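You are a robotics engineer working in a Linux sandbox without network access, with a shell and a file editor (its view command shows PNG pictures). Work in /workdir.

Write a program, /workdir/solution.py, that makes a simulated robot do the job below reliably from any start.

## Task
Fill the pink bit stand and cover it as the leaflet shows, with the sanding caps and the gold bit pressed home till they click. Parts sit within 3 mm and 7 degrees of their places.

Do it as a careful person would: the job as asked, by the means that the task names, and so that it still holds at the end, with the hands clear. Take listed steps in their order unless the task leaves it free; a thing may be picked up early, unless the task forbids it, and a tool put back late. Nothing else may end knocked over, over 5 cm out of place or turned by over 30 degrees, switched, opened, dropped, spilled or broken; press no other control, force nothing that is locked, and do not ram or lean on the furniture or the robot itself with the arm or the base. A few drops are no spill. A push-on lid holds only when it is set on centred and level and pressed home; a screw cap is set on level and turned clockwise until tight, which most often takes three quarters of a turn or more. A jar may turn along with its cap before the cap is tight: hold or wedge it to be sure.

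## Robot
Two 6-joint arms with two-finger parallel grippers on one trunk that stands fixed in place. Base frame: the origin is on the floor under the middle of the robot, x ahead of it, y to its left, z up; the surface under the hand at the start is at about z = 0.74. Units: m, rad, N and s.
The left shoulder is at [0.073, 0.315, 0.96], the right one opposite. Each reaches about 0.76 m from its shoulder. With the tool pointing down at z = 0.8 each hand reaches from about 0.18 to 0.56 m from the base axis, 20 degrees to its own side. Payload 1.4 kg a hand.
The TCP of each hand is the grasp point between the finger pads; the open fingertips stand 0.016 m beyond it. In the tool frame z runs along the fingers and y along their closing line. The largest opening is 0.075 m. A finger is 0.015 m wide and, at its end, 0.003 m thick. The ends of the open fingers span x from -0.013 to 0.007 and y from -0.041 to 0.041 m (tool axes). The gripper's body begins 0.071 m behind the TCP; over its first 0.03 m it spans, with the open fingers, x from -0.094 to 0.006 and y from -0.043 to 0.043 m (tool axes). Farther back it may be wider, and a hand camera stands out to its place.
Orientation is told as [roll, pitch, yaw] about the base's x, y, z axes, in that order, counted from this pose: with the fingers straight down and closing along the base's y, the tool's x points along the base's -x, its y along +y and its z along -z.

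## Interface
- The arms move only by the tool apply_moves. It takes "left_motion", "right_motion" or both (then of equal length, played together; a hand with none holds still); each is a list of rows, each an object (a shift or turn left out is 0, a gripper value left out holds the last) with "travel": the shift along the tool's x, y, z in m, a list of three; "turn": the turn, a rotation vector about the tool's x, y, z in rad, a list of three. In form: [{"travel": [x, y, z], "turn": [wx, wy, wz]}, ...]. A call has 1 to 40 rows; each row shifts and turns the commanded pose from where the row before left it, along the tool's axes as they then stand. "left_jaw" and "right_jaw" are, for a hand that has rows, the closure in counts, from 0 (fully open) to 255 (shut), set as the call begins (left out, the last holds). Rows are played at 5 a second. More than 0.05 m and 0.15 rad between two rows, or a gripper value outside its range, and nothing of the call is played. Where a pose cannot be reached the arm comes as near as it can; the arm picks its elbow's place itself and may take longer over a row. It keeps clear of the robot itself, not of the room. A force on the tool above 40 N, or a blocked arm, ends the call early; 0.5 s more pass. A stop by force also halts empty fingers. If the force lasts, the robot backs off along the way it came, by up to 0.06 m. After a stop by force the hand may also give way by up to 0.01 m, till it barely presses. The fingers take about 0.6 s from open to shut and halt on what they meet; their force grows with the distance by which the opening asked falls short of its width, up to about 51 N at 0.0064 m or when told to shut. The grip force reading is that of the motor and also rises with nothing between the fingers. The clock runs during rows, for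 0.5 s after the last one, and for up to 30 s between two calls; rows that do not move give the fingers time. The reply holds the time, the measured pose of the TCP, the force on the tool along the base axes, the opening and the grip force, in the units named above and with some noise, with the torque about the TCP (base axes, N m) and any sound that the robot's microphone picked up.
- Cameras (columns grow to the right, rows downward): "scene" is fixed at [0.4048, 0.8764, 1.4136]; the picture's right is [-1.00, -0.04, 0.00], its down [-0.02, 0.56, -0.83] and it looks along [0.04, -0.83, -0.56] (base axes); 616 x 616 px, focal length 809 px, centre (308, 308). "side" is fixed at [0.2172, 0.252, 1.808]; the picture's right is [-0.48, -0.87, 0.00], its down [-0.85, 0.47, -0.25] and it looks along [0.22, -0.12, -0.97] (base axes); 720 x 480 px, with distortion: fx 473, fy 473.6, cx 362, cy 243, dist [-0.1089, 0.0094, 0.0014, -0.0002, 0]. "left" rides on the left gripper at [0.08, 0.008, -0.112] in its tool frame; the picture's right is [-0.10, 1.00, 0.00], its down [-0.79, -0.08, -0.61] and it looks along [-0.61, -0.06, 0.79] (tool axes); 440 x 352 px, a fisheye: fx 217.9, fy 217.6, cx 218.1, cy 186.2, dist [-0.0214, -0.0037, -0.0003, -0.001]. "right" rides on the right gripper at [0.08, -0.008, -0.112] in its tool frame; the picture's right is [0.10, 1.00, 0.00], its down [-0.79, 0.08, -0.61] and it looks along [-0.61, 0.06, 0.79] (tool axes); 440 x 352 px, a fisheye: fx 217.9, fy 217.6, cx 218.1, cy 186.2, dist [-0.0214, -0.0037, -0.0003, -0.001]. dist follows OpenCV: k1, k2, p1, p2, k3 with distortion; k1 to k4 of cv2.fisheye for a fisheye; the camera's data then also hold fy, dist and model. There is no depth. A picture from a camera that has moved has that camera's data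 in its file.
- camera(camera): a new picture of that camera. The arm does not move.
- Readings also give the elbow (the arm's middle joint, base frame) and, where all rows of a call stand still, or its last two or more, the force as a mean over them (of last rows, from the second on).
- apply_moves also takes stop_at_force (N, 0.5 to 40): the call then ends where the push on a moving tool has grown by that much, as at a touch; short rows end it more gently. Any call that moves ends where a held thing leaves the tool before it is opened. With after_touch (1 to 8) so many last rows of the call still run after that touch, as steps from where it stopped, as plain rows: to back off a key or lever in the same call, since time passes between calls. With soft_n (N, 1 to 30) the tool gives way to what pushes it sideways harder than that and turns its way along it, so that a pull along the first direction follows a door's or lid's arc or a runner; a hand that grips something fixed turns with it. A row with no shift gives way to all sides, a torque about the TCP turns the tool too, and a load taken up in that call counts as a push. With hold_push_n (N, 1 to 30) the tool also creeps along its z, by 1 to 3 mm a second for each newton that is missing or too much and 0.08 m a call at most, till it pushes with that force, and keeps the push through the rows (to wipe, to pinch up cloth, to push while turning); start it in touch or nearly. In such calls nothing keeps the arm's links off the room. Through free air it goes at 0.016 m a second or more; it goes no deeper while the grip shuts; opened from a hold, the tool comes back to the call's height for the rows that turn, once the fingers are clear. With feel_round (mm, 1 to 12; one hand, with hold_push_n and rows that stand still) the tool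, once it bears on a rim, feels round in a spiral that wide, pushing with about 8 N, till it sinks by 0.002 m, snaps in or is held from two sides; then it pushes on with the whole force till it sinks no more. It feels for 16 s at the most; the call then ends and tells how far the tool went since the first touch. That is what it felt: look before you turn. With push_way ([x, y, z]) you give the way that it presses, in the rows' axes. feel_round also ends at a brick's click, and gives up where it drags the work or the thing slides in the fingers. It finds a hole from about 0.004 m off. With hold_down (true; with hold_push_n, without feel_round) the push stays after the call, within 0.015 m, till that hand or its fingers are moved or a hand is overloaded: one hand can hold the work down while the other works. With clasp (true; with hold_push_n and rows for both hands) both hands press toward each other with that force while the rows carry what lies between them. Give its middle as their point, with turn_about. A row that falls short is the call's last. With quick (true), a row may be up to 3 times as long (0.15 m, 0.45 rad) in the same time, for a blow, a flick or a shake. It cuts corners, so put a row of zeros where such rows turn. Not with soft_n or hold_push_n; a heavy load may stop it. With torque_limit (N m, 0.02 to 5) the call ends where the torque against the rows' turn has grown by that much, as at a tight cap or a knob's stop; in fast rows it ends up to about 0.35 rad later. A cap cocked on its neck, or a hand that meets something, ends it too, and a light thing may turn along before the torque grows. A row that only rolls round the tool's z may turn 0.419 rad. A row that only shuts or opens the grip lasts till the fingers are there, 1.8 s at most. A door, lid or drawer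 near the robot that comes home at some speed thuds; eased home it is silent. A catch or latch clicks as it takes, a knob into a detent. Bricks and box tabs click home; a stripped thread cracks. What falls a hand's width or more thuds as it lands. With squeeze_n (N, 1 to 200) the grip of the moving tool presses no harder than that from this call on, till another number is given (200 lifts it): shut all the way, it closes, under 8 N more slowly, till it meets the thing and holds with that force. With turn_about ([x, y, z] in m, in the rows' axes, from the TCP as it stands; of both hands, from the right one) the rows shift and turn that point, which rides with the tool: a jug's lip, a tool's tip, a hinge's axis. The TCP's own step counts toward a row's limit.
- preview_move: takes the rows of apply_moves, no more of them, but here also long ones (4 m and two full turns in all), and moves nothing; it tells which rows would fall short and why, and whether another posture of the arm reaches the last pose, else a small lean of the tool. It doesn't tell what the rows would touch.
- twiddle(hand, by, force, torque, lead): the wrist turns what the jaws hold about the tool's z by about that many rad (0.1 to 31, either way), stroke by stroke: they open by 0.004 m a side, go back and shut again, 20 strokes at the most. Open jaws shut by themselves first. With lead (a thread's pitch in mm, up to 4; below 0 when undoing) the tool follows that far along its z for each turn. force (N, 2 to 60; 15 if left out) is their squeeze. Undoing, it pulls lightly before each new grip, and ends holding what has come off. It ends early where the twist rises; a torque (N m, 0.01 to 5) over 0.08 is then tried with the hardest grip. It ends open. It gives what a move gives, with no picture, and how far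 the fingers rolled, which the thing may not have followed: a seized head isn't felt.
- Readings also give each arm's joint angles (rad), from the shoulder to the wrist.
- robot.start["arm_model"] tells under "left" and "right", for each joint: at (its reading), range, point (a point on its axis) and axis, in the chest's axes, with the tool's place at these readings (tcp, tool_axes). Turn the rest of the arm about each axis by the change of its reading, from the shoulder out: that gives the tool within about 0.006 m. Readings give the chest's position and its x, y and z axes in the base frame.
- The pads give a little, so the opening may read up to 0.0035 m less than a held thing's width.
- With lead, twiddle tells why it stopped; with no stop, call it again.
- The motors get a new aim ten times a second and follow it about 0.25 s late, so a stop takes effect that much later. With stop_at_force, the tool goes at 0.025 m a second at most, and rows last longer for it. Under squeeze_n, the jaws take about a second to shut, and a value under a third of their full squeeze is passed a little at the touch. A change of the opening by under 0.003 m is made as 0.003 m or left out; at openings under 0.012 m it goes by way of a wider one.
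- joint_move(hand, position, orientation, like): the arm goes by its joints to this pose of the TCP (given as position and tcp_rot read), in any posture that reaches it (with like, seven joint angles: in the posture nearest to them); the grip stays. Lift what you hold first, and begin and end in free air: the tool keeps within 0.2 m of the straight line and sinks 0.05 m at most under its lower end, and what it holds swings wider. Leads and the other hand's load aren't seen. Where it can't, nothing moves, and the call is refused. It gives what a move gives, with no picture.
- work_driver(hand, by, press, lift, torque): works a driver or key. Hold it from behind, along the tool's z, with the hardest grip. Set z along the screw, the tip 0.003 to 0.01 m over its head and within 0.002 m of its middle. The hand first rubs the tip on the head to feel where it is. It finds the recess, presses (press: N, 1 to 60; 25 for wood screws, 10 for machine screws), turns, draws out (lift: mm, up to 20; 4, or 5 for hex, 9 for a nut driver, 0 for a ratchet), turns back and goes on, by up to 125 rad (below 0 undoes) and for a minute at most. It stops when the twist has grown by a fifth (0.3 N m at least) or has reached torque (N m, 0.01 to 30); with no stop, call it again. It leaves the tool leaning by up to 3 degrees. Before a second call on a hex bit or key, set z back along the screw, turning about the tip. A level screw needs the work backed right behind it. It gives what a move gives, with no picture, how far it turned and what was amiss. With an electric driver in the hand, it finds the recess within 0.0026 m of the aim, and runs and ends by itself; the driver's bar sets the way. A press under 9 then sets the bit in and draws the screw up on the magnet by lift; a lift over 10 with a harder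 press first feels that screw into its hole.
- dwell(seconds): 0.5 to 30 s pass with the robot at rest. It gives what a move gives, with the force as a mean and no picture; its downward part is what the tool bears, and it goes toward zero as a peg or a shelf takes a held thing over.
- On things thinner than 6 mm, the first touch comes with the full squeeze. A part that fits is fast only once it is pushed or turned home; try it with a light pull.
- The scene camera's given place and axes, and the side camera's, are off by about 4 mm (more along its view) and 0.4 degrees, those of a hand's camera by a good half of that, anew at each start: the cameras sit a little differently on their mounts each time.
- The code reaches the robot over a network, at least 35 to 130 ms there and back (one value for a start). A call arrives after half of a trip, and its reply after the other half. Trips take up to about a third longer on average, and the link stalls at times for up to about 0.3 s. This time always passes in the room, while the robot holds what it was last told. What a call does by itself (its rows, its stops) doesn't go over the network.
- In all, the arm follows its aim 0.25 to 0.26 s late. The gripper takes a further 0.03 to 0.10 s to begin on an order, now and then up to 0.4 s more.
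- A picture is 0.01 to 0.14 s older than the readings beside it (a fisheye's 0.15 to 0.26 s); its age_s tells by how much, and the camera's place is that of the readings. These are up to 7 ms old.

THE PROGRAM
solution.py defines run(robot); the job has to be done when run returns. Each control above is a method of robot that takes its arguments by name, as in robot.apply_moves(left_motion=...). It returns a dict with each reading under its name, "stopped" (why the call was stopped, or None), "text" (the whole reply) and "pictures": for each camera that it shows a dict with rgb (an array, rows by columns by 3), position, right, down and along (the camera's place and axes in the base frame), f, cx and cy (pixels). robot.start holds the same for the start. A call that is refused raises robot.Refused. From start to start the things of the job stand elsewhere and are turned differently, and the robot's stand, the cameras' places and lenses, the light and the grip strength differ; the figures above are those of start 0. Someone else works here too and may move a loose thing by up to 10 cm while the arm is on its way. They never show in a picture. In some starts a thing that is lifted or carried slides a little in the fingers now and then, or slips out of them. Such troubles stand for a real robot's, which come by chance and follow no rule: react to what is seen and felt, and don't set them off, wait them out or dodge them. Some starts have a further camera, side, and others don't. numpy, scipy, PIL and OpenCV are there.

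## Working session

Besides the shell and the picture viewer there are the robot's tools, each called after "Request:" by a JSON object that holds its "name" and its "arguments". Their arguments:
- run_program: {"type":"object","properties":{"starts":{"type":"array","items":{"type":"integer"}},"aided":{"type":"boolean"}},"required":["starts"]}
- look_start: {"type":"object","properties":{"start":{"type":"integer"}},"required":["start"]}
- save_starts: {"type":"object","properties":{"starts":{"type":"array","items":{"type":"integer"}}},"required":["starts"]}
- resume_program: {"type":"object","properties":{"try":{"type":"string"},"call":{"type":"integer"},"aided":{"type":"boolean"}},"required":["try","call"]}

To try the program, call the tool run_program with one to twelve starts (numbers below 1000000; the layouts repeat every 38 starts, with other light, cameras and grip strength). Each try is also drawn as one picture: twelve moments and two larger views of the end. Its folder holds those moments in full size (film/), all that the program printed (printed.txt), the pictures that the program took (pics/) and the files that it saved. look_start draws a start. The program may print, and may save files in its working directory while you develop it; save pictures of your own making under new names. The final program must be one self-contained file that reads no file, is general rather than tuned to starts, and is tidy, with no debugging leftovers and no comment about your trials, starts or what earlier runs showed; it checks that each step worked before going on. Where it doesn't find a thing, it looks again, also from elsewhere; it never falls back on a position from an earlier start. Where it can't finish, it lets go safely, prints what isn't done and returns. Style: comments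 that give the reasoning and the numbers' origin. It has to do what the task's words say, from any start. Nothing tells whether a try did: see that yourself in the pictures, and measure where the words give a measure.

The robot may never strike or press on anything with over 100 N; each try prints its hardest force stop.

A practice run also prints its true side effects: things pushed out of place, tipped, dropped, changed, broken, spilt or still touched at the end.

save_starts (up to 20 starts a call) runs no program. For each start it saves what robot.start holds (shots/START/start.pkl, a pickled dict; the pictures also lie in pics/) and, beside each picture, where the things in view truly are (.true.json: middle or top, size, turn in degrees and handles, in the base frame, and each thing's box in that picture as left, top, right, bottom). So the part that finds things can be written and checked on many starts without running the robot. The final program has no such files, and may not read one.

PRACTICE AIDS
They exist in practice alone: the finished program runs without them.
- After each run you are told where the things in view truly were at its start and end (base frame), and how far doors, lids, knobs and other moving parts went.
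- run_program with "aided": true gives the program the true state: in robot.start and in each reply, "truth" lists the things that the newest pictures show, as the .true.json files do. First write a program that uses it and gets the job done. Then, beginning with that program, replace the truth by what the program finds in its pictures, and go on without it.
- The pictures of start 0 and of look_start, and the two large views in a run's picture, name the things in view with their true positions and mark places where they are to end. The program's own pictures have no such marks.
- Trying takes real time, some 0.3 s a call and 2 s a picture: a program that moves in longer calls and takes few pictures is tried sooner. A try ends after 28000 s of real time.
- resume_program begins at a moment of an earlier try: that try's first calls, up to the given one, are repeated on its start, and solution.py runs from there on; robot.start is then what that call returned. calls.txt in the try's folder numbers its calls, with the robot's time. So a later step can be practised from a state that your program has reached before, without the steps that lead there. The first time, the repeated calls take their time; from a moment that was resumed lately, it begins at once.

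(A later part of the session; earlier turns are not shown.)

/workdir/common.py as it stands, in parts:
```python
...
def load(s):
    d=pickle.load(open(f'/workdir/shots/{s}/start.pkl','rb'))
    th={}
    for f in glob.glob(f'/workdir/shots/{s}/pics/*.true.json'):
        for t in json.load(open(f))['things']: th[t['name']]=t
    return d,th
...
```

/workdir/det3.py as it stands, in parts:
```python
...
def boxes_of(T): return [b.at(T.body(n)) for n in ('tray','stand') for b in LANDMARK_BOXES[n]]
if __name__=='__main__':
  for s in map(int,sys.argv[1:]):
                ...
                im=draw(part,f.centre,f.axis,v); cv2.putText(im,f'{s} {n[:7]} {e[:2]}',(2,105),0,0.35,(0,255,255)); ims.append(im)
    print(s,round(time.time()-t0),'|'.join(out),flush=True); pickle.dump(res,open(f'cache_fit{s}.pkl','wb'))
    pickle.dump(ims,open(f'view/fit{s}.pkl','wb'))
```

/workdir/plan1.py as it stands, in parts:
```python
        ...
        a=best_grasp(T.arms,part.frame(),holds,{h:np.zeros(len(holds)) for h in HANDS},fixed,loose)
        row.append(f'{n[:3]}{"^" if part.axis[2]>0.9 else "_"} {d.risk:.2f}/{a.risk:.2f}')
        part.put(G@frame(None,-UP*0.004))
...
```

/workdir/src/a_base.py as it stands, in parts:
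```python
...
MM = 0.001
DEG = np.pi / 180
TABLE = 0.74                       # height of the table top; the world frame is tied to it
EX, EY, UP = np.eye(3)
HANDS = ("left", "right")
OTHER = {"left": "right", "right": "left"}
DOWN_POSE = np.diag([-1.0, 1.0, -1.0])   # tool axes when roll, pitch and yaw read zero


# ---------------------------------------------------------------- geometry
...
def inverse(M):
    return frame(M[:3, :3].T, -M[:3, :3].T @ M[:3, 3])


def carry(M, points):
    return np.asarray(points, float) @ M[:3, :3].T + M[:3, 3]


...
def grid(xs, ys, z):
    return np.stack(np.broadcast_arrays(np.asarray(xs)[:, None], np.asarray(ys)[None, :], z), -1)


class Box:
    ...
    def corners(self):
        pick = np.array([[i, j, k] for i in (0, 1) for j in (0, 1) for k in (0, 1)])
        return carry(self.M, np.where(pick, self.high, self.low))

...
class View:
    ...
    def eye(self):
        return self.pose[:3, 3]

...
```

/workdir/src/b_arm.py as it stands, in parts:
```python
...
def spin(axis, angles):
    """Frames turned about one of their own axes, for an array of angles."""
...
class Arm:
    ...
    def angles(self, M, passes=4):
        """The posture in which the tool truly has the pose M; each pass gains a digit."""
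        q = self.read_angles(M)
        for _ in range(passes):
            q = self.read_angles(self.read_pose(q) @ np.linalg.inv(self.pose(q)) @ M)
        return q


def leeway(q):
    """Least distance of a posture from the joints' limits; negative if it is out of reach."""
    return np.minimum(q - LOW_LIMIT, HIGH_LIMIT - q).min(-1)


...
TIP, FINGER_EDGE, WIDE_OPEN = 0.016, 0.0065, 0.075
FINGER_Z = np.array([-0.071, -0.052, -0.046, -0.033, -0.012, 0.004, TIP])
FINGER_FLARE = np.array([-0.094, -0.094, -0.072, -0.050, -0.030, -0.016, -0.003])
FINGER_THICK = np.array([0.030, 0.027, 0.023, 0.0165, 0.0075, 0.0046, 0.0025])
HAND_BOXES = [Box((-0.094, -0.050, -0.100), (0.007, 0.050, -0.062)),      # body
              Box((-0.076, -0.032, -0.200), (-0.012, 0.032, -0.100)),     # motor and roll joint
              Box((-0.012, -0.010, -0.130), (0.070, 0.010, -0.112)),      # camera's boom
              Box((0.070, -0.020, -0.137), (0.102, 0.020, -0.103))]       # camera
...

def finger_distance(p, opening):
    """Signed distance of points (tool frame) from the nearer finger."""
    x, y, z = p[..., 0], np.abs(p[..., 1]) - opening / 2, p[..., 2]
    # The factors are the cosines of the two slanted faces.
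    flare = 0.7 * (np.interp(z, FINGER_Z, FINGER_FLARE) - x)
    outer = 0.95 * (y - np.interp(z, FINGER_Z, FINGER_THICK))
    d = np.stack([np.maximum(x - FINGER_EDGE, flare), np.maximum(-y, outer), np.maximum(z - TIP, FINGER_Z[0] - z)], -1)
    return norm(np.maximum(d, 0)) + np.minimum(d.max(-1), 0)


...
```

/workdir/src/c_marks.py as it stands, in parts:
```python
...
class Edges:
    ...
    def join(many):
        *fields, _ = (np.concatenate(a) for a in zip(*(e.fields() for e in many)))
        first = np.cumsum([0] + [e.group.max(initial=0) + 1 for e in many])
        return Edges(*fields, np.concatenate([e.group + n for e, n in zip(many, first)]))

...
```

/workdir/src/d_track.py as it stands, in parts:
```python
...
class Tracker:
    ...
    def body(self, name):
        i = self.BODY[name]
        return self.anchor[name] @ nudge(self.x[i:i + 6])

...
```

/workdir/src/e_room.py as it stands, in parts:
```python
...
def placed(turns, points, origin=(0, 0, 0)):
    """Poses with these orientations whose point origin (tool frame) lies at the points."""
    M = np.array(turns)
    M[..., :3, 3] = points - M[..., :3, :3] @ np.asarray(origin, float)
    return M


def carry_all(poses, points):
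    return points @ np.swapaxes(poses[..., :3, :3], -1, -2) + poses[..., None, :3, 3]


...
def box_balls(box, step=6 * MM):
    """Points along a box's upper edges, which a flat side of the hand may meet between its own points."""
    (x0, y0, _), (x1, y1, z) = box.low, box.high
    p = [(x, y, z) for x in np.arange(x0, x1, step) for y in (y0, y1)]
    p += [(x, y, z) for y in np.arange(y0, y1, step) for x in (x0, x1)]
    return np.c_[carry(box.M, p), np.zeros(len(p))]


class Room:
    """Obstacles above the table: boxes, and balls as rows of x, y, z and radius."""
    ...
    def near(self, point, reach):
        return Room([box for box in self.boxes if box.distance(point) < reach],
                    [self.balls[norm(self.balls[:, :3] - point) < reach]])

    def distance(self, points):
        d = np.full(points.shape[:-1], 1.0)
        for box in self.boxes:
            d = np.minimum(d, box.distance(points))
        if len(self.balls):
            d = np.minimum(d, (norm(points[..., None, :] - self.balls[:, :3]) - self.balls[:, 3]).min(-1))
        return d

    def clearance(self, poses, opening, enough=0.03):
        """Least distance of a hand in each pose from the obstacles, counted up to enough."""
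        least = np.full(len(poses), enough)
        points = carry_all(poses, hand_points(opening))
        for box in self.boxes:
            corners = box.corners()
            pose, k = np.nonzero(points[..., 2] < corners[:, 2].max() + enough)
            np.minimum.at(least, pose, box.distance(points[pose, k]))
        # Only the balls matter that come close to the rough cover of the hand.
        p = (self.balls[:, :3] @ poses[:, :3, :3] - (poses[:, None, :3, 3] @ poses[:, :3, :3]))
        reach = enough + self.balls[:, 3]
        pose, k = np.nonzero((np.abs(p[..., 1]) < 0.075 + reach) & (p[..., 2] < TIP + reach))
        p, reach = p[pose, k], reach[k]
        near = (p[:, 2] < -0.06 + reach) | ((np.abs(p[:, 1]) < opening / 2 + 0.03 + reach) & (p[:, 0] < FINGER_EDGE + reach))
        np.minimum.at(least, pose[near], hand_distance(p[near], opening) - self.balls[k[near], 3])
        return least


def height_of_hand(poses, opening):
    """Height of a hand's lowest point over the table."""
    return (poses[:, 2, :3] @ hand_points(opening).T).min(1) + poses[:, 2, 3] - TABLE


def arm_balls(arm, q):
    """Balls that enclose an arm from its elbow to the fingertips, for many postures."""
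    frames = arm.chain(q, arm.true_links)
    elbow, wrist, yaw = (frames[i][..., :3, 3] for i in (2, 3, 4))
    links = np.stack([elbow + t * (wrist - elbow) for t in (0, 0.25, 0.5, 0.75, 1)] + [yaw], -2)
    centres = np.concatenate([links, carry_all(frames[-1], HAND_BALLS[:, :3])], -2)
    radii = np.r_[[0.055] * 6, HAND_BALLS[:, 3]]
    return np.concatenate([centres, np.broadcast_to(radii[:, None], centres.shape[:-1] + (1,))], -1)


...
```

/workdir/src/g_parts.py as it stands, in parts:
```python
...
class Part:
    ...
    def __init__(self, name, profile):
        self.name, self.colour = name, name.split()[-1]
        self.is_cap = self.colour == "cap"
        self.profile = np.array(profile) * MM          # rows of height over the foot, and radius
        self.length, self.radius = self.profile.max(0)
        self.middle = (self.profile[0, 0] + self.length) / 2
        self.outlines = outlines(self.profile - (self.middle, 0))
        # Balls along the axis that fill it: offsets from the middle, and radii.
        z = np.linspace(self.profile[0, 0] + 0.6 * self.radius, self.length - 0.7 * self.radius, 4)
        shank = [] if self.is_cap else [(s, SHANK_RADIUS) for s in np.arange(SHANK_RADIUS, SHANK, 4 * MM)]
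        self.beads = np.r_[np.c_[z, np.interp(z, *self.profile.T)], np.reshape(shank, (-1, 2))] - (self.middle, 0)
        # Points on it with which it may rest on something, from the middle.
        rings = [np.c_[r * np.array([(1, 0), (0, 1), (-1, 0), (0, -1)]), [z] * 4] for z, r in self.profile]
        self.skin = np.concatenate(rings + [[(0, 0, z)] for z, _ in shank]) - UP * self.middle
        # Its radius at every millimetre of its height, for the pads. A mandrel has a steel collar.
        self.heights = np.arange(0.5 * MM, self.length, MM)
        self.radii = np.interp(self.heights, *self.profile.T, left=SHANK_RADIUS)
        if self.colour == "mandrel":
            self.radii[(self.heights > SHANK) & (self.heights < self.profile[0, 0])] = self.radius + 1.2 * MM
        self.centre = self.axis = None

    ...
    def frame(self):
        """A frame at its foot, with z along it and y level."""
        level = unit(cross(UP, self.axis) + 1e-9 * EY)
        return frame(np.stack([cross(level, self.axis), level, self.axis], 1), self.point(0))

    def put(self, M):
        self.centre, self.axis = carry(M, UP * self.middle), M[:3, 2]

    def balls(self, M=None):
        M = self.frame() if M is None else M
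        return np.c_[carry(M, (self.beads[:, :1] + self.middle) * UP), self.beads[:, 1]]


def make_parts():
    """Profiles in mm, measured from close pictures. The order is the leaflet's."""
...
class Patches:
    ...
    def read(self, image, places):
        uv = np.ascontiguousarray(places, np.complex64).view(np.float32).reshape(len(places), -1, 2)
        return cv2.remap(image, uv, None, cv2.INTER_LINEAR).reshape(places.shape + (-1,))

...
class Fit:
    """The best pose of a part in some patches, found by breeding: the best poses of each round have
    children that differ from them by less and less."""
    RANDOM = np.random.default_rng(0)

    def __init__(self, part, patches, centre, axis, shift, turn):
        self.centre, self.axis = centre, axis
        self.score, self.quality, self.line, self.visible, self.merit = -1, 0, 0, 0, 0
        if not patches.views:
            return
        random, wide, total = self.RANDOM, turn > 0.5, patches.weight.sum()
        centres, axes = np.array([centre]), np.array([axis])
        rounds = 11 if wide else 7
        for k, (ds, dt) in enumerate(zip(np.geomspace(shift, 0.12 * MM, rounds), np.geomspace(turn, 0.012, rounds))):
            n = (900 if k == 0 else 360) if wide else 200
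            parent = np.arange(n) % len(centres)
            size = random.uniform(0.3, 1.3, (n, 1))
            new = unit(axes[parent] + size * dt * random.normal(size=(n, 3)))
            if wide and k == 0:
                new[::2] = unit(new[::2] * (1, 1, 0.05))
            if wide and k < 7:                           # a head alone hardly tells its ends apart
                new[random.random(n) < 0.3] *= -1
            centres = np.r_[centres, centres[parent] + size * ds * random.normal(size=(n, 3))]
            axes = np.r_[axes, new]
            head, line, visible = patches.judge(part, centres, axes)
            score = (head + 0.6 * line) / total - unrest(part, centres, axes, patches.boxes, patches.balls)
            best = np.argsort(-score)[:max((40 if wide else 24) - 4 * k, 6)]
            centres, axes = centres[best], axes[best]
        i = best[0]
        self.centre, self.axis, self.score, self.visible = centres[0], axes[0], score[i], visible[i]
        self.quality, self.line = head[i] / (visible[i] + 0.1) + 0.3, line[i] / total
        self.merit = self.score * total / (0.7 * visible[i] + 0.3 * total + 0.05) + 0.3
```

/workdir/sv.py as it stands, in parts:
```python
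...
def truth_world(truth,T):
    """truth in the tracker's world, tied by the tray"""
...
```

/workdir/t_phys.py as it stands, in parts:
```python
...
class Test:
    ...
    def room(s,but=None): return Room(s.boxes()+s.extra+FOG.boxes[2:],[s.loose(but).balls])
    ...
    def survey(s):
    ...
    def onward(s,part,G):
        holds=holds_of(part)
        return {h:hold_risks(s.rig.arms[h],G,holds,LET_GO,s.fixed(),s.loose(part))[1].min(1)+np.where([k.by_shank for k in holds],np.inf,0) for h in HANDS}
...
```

View /workdir/view/a.png

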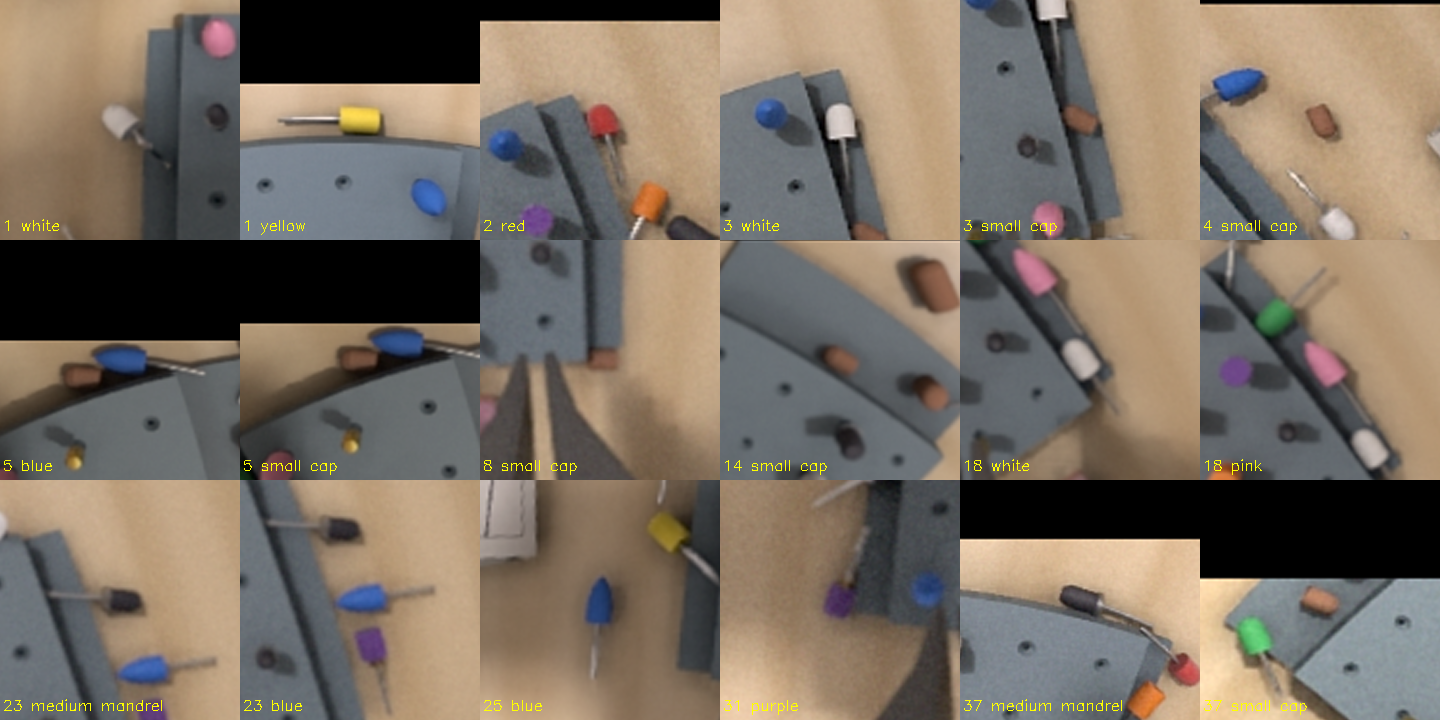

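```bash
cd /workdir; cp src/h_plan.py h_plan_grid.bak; python - <<'E'
p='/workdir/src/b_arm.py'; s=open(p).read()
a=s.index("def finger_distance")
s=s[:a]+'''def within_pad(p):
    """How far points (tool frame) lie inside the fingers' side view; 0.7 is the cosine of the flare."""
    x, z = p[..., 0], p[..., 2]
    return np.minimum(np.minimum(FINGER_EDGE - x, TIP - z), 0.7 * (x - np.interp(z, FINGER_Z, FINGER_FLARE)))


def finger_distance(p, opening):
    """Signed distance of points (tool frame) from the nearer finger."""
    y, z = np.abs(p[..., 1]) - opening / 2, p[..., 2]
    a = np.maximum(-within_pad(p), FINGER_Z[0] - z)
    b = np.maximum(-y, 0.95 * (y - np.interp(z, FINGER_Z, FINGER_THICK)))
    return np.hypot(np.maximum(a, 0), np.maximum(b, 0)) + np.minimum(np.maximum(a, b), 0)


def hand_distance(p, opening):
    d = finger_distance(p, opening)
    behind = p[..., 2] < -0.02
    d[behind] = np.min([d[behind]] + [box.distance(p[behind]) for box in HAND_BOXES], 0)
    return d


def shut_hand():
    """Points on the edges of a shut hand, dense at the fingertips, and how each moves as it opens."""
    rows = []
    for z in (TIP, 0.012, 0.007, 0.001, -0.005, -0.012, -0.022, -0.033, -0.046, -0.052):
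        flare, thick = np.interp(z, FINGER_Z, FINGER_FLARE), np.interp(z, FINGER_Z, FINGER_THICK)
        rows += [(x, side * y, z, side / 2) for x in np.linspace(flare, FINGER_EDGE, 3)
                 for y in (0, thick) for side in (-1, 1)]
    for box in HAND_BOXES:
        xs, ys, zs = np.linspace(box.low, box.high, 3).T
        rows += [(x, y, z, 0) for x in xs for y in ys for z in zs]
    rows = np.array(rows)
    return rows[:, :3], rows[:, 3:] * EY


SHUT_HAND, HAND_SPREAD = shut_hand()


def hand_points(opening):
    return SHUT_HAND + np.asarray(opening)[..., None, None] * HAND_SPREAD
'''
open(p,'w').write(s)
p='/workdir/src/e_room.py'; s=open(p).read()
a=s.index("    def clearance(self"); b=s.index("def arm_balls")
s=s[:a]+'''    def clearance(self, poses, opening, enough=0.03):
        """Least distance of a hand in each pose from the obstacles, counted up to enough."""
        least, opening = np.full(len(poses), enough), np.broadcast_to(opening, len(poses))
        if self.boxes:
            points = carry_all(poses, hand_points(opening))
            tops = [box.corners()[:, 2].max() + enough for box in self.boxes]
            pose, k = np.nonzero(points[..., 2] < max(tops))
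            points = points[pose, k]
            for box, top in zip(self.boxes, tops):
                low = points[:, 2] < top
                np.minimum.at(least, pose[low], box.distance(points[low]))
        # Most balls are plainly beyond the fingertips or beside the fingers.
        p = self.balls[:, :3] @ poses[:, :3, :3] - poses[:, None, :3, 3] @ poses[:, :3, :3]
        reach, back = enough + self.balls[:, 3], TIP - p[..., 2]
        pose, k = np.nonzero((back > -reach) & (np.abs(p[..., 1]) < opening[:, None] / 2 + 0.6 * back + 2 * reach))
        np.minimum.at(least, pose, hand_distance(p[pose, k], opening[pose]) - self.balls[k, 3])
        return least


def height_of_hand(poses, opening):
    """Height of a hand's lowest point over the table."""
    up = poses[:, 2, :3]
    return (up @ SHUT_HAND.T + (up * np.reshape(opening, (-1, 1))) @ HAND_SPREAD.T).min(1) + poses[:, 2, 3] - TABLE


'''+s[b:]
s=s.replace('''def carry_all(''','''def inverse_all(poses):
    M = np.zeros_like(poses)
    M[..., :3, :3], M[..., 3, 3] = np.swapaxes(poses[..., :3, :3], -1, -2), 1
    M[..., :3, 3] = -(poses[..., None, :3, 3] @ poses[..., :3, :3])[..., 0, :]
    return M


def carry_all(''')
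open(p,'w').write(s)
p='/workdir/src/g_parts.py'; s=open(p).read()
s=s.replace("    RANDOM = np.random.default_rng(0)\n","").replace("random, wide, total = self.RANDOM, turn > 0.5, patches.weight.sum()","wide, total = turn > 0.5, patches.weight.sum()").replace("random.uniform","RANDOM.uniform").replace("random.normal","RANDOM.normal").replace("random.random","RANDOM.random")
s=s.replace('''    def balls(self, M=None):''','''    def come_to_rest(self, boxes):
        """Take out a small error in height: it stands or lies on the table, a box or a hole's floor."""
        skin = carry(self.frame(), self.skin + UP * self.middle)
        floor = np.full(len(skin), TABLE)
        for box in boxes:
            top = box.corners()[:, 2].max()
            over = box.distance(skin * (1, 1, 0) + UP * (top - 3 * MM)) < -1.5 * MM
            floor[over] = np.maximum(floor[over], top - HOLE_DEPTH * (skin[over, 2].min(initial=1) < top - 7 * MM))
        gap = (skin[:, 2] - floor).min()
        if abs(gap) < 2.5 * MM:
            self.centre = self.centre - gap * UP

    def balls(self, M=None):''')
open(p,'w').write(s)
p='/workdir/src/a_base.py'; s=open(p).read()
s=s.replace("yaw read zero\n","yaw read zero\nRANDOM = np.random.default_rng(0)\n")
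open(p,'w').write(s)
E
cat > src/h_plan.py <<'E'
from g_parts import *


# ---------------------------------------------------------------- planning a grasp
# Each way to do a step gets a risk, a rough chance of trouble, and the least risky is taken.
# A bit that lies flat can be carried straight to its hole only if it happens to point the right
# way: the hand has to lean back by 35 degrees to take it and forward by 55 to stand it up. Any other
# is first laid out on the bare end of the table, pointing that way.

SPINS = np.arange(0, 360, 10) * DEG
SLANTS = np.arange(-35, 66, 5) * DEG       # those at which a hand can hold a part upright
LET_GO = 6 * MM                            # the jaws open by this much to release a part


class Plan:
    """A hand at a pose, open by so much, round a part of that width whose frame in the tool's is held."""

    def __init__(self, risk=np.inf, hand=None, pose=None, opening=None, held=None, width=None):
        self.risk, self.hand, self.pose, self.opening, self.held, self.width = risk, hand, pose, opening, held, width


def held_frames(slant, skew, height, x, depth):
    """Frames of a part in the tool's. slant is the angle from the fingers' direction to its foot, toward
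    the camera, and skew its angle to the pads; the point at that height of its axis is at (x, 0, depth)."""
    M = spin(1, slant + np.pi) @ spin(0, skew)
    M[..., :3, 3] = np.stack(np.broadcast_arrays(x, 0, depth), -1) - np.asarray(height)[..., None] * M[..., :3, 2]
    return M


def slant_of(held):
    return np.arctan2(-held[..., 0, 2], -held[..., 2, 2])


def nearness(clearance):
    """Risk of passing a thing this closely, when place and motion are each good to a millimetre."""
    return np.where(clearance > 0, 0.25 * np.exp(-np.maximum(clearance, 0) / (1.4 * MM)), 0.25 - clearance / (12 * MM))


def pose_risks(arm, poses, opening, fixed, loose, lifts=(0,)):
    """Risk of having a hand in each pose, and at some heights over it, among things that give way
    and things that do not. What cannot be done at all has a risk over 1, which grows with the fault."""
    opening = np.broadcast_to(opening, len(poses))
    height = height_of_hand(poses, opening)
    risk = 0.15 * nearness(height) + np.maximum(-height, 0) / (3 * MM) + 8 * np.maximum(poses[:, 2, 2] + 0.42, 0)
    hopeful = risk < 3
    risk[~hopeful] += 2
    at = np.flatnonzero(hopeful)
    free = np.min([leeway(arm.angles(poses[at] + frame(np.zeros((3, 3)), UP * h) * (np.arange(4) < 3)[:, None], 1))
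                   for h in {lifts[0], lifts[-1]}], 0)
    risk[at] += 0.04 * np.exp(-np.maximum(free, 0) / 0.15) + 10 * np.clip(0.07 - free, 0, 0.2)
    at = at[free > -0.1]
    raised = np.repeat(poses[None, at], len(lifts), 0)
    raised[..., 2, 3] += np.array(lifts)[:, None]
    hard, soft = (room.clearance(raised.reshape(-1, 4, 4), np.tile(opening[at], len(lifts)), 0.008)
                  .reshape(len(lifts), -1).min(0) for room in (fixed, loose))
    risk[at] += 0.7 * nearness(hard) + np.maximum(-hard, 0) / (4 * MM) + nearness(soft)
    return risk


WAY_DOWN = tuple(np.array([0, 5, 11, 20, 32]) * MM)


def grip_risks(part, slant, skew, height, x, depth):
    """How surely the pads close on a part: (risk, its frame once they have squared it, its width)."""
    by_ends = np.abs(skew) > 55 * DEG
    held = held_frames(slant, np.sign(skew) * by_ends * np.pi / 2, height, x, depth)
    inside = within_pad(carry_all(held, part.heights[:, None] * UP))
    # The pads may meet what lies up to 1.5 mm outside them, and can count on what is as far inside.
    radius = np.where(inside > -1.5 * MM, part.radii, 0).max(1)
    inside = np.where(part.radii > radius[:, None] - 0.4 * MM, inside, -0.01)
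    length, deepest = np.clip(inside / (1.5 * MM), 0, 1).sum(1), inside.max(1)
    balls = part.balls(np.eye(4))
    fouled = (balls[:, 3] - finger_distance(carry_all(held, balls[:, :3]), 2 * radius[:, None] + MM)).max(1)
    by_sides = 0.2 * np.exp(-length / 3) + np.maximum(fouled, 0) / (4 * MM) + 0.03 * (radius < 2 * MM) + 0.22 * skew ** 2
    ends = within_pad(carry_all(held_frames(slant, skew, height, x, depth), np.outer([0, part.length], UP))).min(1)
    deepest = np.where(by_ends, ends, deepest)
    risk = np.where(by_ends, (0.04 if part.is_cap else 0.14) + 0.3 * (np.abs(skew) - np.pi / 2) ** 2, by_sides)
    risk += 0.35 * np.exp(-np.maximum(deepest, 0) / (1.3 * MM)) + np.maximum(-deepest, 0) / (3 * MM)
    held[by_ends, 1, 3] = -held[by_ends, 1, 2] * part.length / 2
    return risk, held, np.where(by_ends, part.length, 2 * radius)


def goal_plan(arm, goal, held, width, fixed, loose, lifts=WAY_DOWN):
    """Poses and risks, for every turn about its axis, of bringing a part in some holds to its goal."""
    poses = goal @ spin(2, SPINS) @ inverse_all(held)[..., None, :, :]
    fixed, loose = fixed.near(goal[:3, 3], 0.3), loose.near(goal[:3, 3], 0.3)
    risks = pose_risks(arm, poses.reshape(-1, 4, 4), width + LET_GO, fixed, loose, lifts)
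    return poses, risks.reshape(poses.shape[:-2])


def goal_risks(arm, part, goal, fixed, loose):
    """What each slant risks at the goal. The more a hand leans, the more it slips sideways as it pushes."""
    held = held_frames(SLANTS, 0 * SLANTS, part.waist + 0 * SLANTS, 0, 0.011)
    return goal_plan(arm, goal, held, 2 * part.radius, fixed, loose, (0, 0.015))[1].min(1) + 0.04 * SLANTS ** 2


def laying_rise(slant):
    """The least angle at which a part held at this slant can be let go over the table."""
    middle = np.where(slant > 0, 100 * DEG, -80 * DEG)
    return np.maximum(np.abs(slant - middle) - 45 * DEG, 0)


def best_grasp(arm, hand, part, onward, fixed, loose, tried=()):
    """The least risky way for a hand to take a part, found by breeding. onward gives what each slant
    risks at the goal; with None the part is only to be laid down elsewhere. tried are poses that failed."""
    M = part.frame()
    fixed, loose = fixed.near(part.centre, 0.22), loose.near(part.centre, 0.22)
    # Genes: slant, skew, height, x, depth, turn about the part's axis, and what the jaws open beyond it.
    low = np.array([-np.pi, -np.pi / 2, 2 * MM, -6 * MM, 3 * MM, -np.pi, 4 * MM])
    high = np.array([np.pi, np.pi / 2, part.length - 2 * MM, 5 * MM, 15.5 * MM, np.pi, 24 * MM])
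    if onward is not None:
        low[:3], high[:2] = (SLANTS[0], 0, part.profile[0, 0] + 2 * MM), (SLANTS[-1], 0)
    genes = RANDOM.uniform(low, high, (5000, 7))
    genes[:, 3:5] = RANDOM.uniform((-1 * MM, 10 * MM), (3 * MM, 14 * MM), (len(genes), 2))
    if onward is None:
        genes[::3, 1] *= 0.2
        genes[1::3, 1:3] = np.c_[np.sign(genes[1::3, 1]) * np.pi / 2, 0 * genes[1::3, 1] + part.length / 2]
    scale = np.array([0.2, 0.2, 3 * MM, 1.5 * MM, 1.5 * MM, 0.2, 4 * MM])
    for k, size in enumerate(np.geomspace(1, 0.1, 9)):
        slant, skew, height, x, depth, turn, extra = genes.T
        poses = M @ spin(2, turn) @ inverse_all(held_frames(slant, skew, height, x, depth))
        if k == 0:                         # most are plainly out of the question
            keep = np.flatnonzero((poses[:, 2, 2] < -0.42) & (height_of_hand(poses, 0.02) > -5 * MM))
            keep = keep[np.argsort(-np.minimum(leeway(arm.angles(poses[keep], 1)), 0.07), kind="stable")[:600]]
            if not len(keep):
                return Plan()
            genes, poses = genes[keep], poses[keep]
            slant, skew, height, x, depth, turn, extra = genes.T
        risk, held, width = grip_risks(part, slant, skew, height, x, depth)
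        opening = np.minimum(width + extra, WIDE_OPEN)
        risk += pose_risks(arm, poses, opening, fixed, loose, WAY_DOWN[::2] if k < 5 else WAY_DOWN)
        if onward is None:
            risk += 0.12 * laying_rise(slant) * (np.abs(skew) < 55 * DEG)
        else:                              # its foot has to stand out, and the head must not swing
            risk += np.interp(slant, SLANTS, onward) + (width < 3 * MM)
            risk += 0.1 * np.clip(1 + within_pad(held[:, :3, 3]) / (4 * MM), 0, 3)
        for pose in tried:
            risk += 0.1 * np.exp(-np.abs(poses - pose)[:, :3].reshape(len(poses), -1).sum(1) / 0.8)
        order = np.argsort(risk)[:max(40 - 6 * k, 5)]
        i = order[0]
        plan = Plan(risk[i], hand, poses[i], opening[i], held[i], width[i])
        children = np.resize(genes[order], (170, 7)) + size * scale * RANDOM.normal(size=(170, 7)) * (RANDOM.random((170, 7)) < 0.6)
        children[:, [0, 5]] = (children[:, [0, 5]] + np.pi) % (2 * np.pi) - np.pi
        genes = np.r_[genes[order], np.clip(children, low, high)]
    return plan


def lying_frames(part, places, headings, rise):
    """Frames of a part with its middle over the places, rising by an angle, just clear of the table."""
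    turns = spin(2, headings) @ spin(1, np.pi / 2 - rise)
    middles = places + UP * (0.8 * MM - (part.skin @ turns[0, 2, :3]).min())
    return placed(np.tile(turns, (len(places), 1, 1)), np.repeat(middles, len(turns), 0), UP * part.middle)


def best_lay(arms, grasp, part, onward, fixed, loose):
    """Where to lay a held part so that a hand can take it leaning back: (plan, the part's frame).
    onward gives, by hand, what that risks at the goal."""
    side = 1 if grasp.hand == "left" else -1
    places = grid([0.27, 0.31, 0.35], side * np.arange(-0.1, 0.46, 0.05), TABLE).reshape(-1, 3)
    headings = np.arange(0, 360, 20) * DEG
    flat = lying_frames(part, places, headings, 0)
    leaning = flat @ spin(2, np.pi) @ inverse(held_frames(55 * DEG, 0, part.waist, 0, 0.0135))
    later = np.min([risk + pose_risks(arms[hand], leaning, 0.025, fixed, loose) for hand, risk in onward.items()], 0)
    # It should lie well apart from all else, so that it is easy to see and may roll a little.
    beads = carry_all(flat, part.balls(np.eye(4))[:, :3])
    later = np.minimum(later, 1) + 0.3 * np.exp(-np.minimum(fixed.distance(beads), loose.distance(beads)).min(1) / 0.025)
    order = np.argsort(later + 0.03 * RANDOM.random(len(later)))[:100]
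    best, opening = (Plan(), None), min(grasp.width + LET_GO, WIDE_OPEN)
    for rise in np.array([0, 25, -25, 50, -50]) * DEG:           # let go at an angle, it falls over by itself
        if 0.12 * abs(rise) + later[order].min() < best[0].risk:
            frames = lying_frames(part, places, headings, rise)[order]
            poses = (frames[:, None] @ spin(2, SPINS) @ inverse(grasp.held)).reshape(-1, 4, 4)
            drop = np.maximum(1.5 * MM - height_of_hand(poses, opening), 0)
            poses[:, 2, 3] += drop
            risks = pose_risks(arms[grasp.hand], poses, opening, fixed, loose) + drop / (80 * MM) + 0.12 * abs(rise)
            risks += np.repeat(later[order], len(SPINS))
            i = risks.argmin()
            if risks[i] < best[0].risk:
                best = Plan(risks[i], grasp.hand, poses[i], opening, grasp.held, grasp.width), frames[i // len(SPINS)]
    return best
E
sed -i 's/^        self.middle = (self.profile\[0, 0\] + self.length) \/ 2$/&\n        self.waist = (self.profile[0, 0] + self.profile[1, 0]) \/ 2 + 3 * MM * self.is_cap      # where it is best held/' src/g_parts.py
cat > plan2.py <<'E'
from det3 import *
if __name__=='__main__':
  parts=make_parts()
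  for s in map(int,sys.argv[1:]):
    V,truth,T=survey(s); tw,X=truth_world(truth,T); B=boxes_of(T); res=pickle.load(open(f'cache_fit{s}.pkl','rb'))
    for n,p in parts.items(): p.centre,p.axis=res.get(n,(np.array([0.3,0.6,0.746]),EX)); p.come_to_rest(B)
    S=T.body('stand'); t0=time.time(); row=[]
    for n,part in parts.items():
        fixed=Room(B,[box_balls(b) for b in B]); loose=Room([],[p.balls() for p in parts.values()])
        if n in HOLES: G=S@frame(None,HOLES[n]-UP*0.010)
        elif part.is_cap: G=S@frame(None,HOLES[n.replace('cap','mandrel')]+UP*0.02)
        else: G=S@frame(None,CUP+UP*0.05)
        others=Room([],[p.balls() for p in parts.values() if p is not part and not (part.is_cap and p.name==n.replace('cap','mandrel'))])
        on={h:goal_risks(T.arms[h],part,G,fixed,others) for h in HANDS}
        d=min([best_grasp(T.arms[h],h,part,on[h],fixed,loose) for h in HANDS],key=lambda p:p.risk); x=''
        if d.risk>0.18:
            a=min([best_grasp(T.arms[h],h,part,None,fixed,loose) for h in HANDS],key=lambda p:p.risk)
            x=f'/{a.risk:.2f}'+('' if a.held is None else 'e' if a.width==part.length else 's' if a.width<3*MM else '')
            if a.risk<9: l,F=best_lay(T.arms,a,part,{h:on[h][18] for h in HANDS},fixed,others); x+=f'+{l.risk:.2f}'
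            if a.risk>0.3: x='**'+x
        if part.axis[2]<0.9 or d.risk>0.1: row.append(f'{n[:3]}{"^" if part.axis[2]>0.9 else "_"}{d.risk if d.risk<1 else 9:.2f}{x}'.replace('0.','.').replace('9.00',''))
        part.put(G@frame(None,-UP*0.004))
    print(s,round(time.time()-t0),' '.join(row),flush=True)
E
export OMP_NUM_THREADS=1 OPENBLAS_NUM_THREADS=1; python plan2.py 1 2 3 4 5 6 8 > o1.txt 2>&1 & python plan2.py 10 14 18 23 25 31 37 > o2.txt 2>&1; wait; cat o1.txt o2.txt
```

```text
1 14 ora_.13 gre_.12 yel_/.20e+1.01 whi_/.13+1.01 med_/.05s+1.05 lar_/.05s+1.02 sma_.17 lar_.11 pur_/.12s+1.01 red_/.07+1.01
2 13 ora_/.14+1.01 med_/.04s+1.05 lar_/.07s+1.02 med_/.05+1.01 red_.50/.24e+1.00
3 11 yel_/.14s+1.01 whi_.43**/.32+1.01 lar_.08 sma^.16 pur_/.03+1.01
4 13 blu_/.05+1.01 gre_/.05+1.01 pin_.21/.08+1.01 whi_.38/.10s+1.01 sma_.38/.10e+1.01 pur_.31/.04s+1.04 red_.13
5 12 ora_/.04+1.01 blu_/.20s+1.00 gre_/.06s+1.04 yel_/.06+1.01 lar_/.06s+1.01 sma_/.20e+1.03 lar_.76/.01+1.01 red_.07
6 15 ora_/.04s+1.03 pin_.29/.05s+1.02 whi_/.11+1.01 med_.67/.07+1.01 lar_.17
8 12 yel_/.04s+1.05 pin_/.13s+1.02 med_.15 lar_.71/.06s+1.01 sma_/.14e+1.01 med_.14 lar_.14 pur_.09
10 16 ora_.12 yel_/.05+1.01 pin_.30/.04+1.05 med_/.06s+1.03 lar_/.04s+1.04 sma^.12 med_.08
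14 12 ora_/.27+1.01 blu_/.14+1.01 gre_/.12s+1.01 yel_/.03+1.01 pin_/.07+1.02 sma_/.25e+1.01 lar_.06 pur_.36/.03+1.01 red_/.03+1.01
18 18 gre_/.04s+1.05 pin_/.21s+1.01 whi_**/.34+1.02 med_/.07s+1.02 lar_/.05+1.02 red_/.05+1.01
23 11 blu_/.08s+1.01 gre_.09 yel_/.05+1.01 pin_/.18+1.01 med_/.06+1.03 lar_/.09s+1.02 med_.32/.10e+1.00 lar_.47/.02+1.01 pur_.23/.11s+1.01
25 12 blu_/.06+1.01 yel_/.13+1.01 pin_.22/.04s+1.04 whi_.15 med_/.09s+1.01 med_/.09e+1.01 red_.09
31 13 ora_.09 yel_/.15+1.01 pin_/.04+1.01 med_/.04s+1.07 lar_/.17e+1.01 pur_.81/.11+1.01 red_/.05s+1.04
37 16 ora_.33/.18+1.00 blu_.32/.16+1.01 gre_.07 yel_.75/.09s+1.01 med_/.22e+1.01 lar_.11 sma_/.14+1.01 med_/.04+1.02 pur_/.05+1.01 red_/.05+1.01
```

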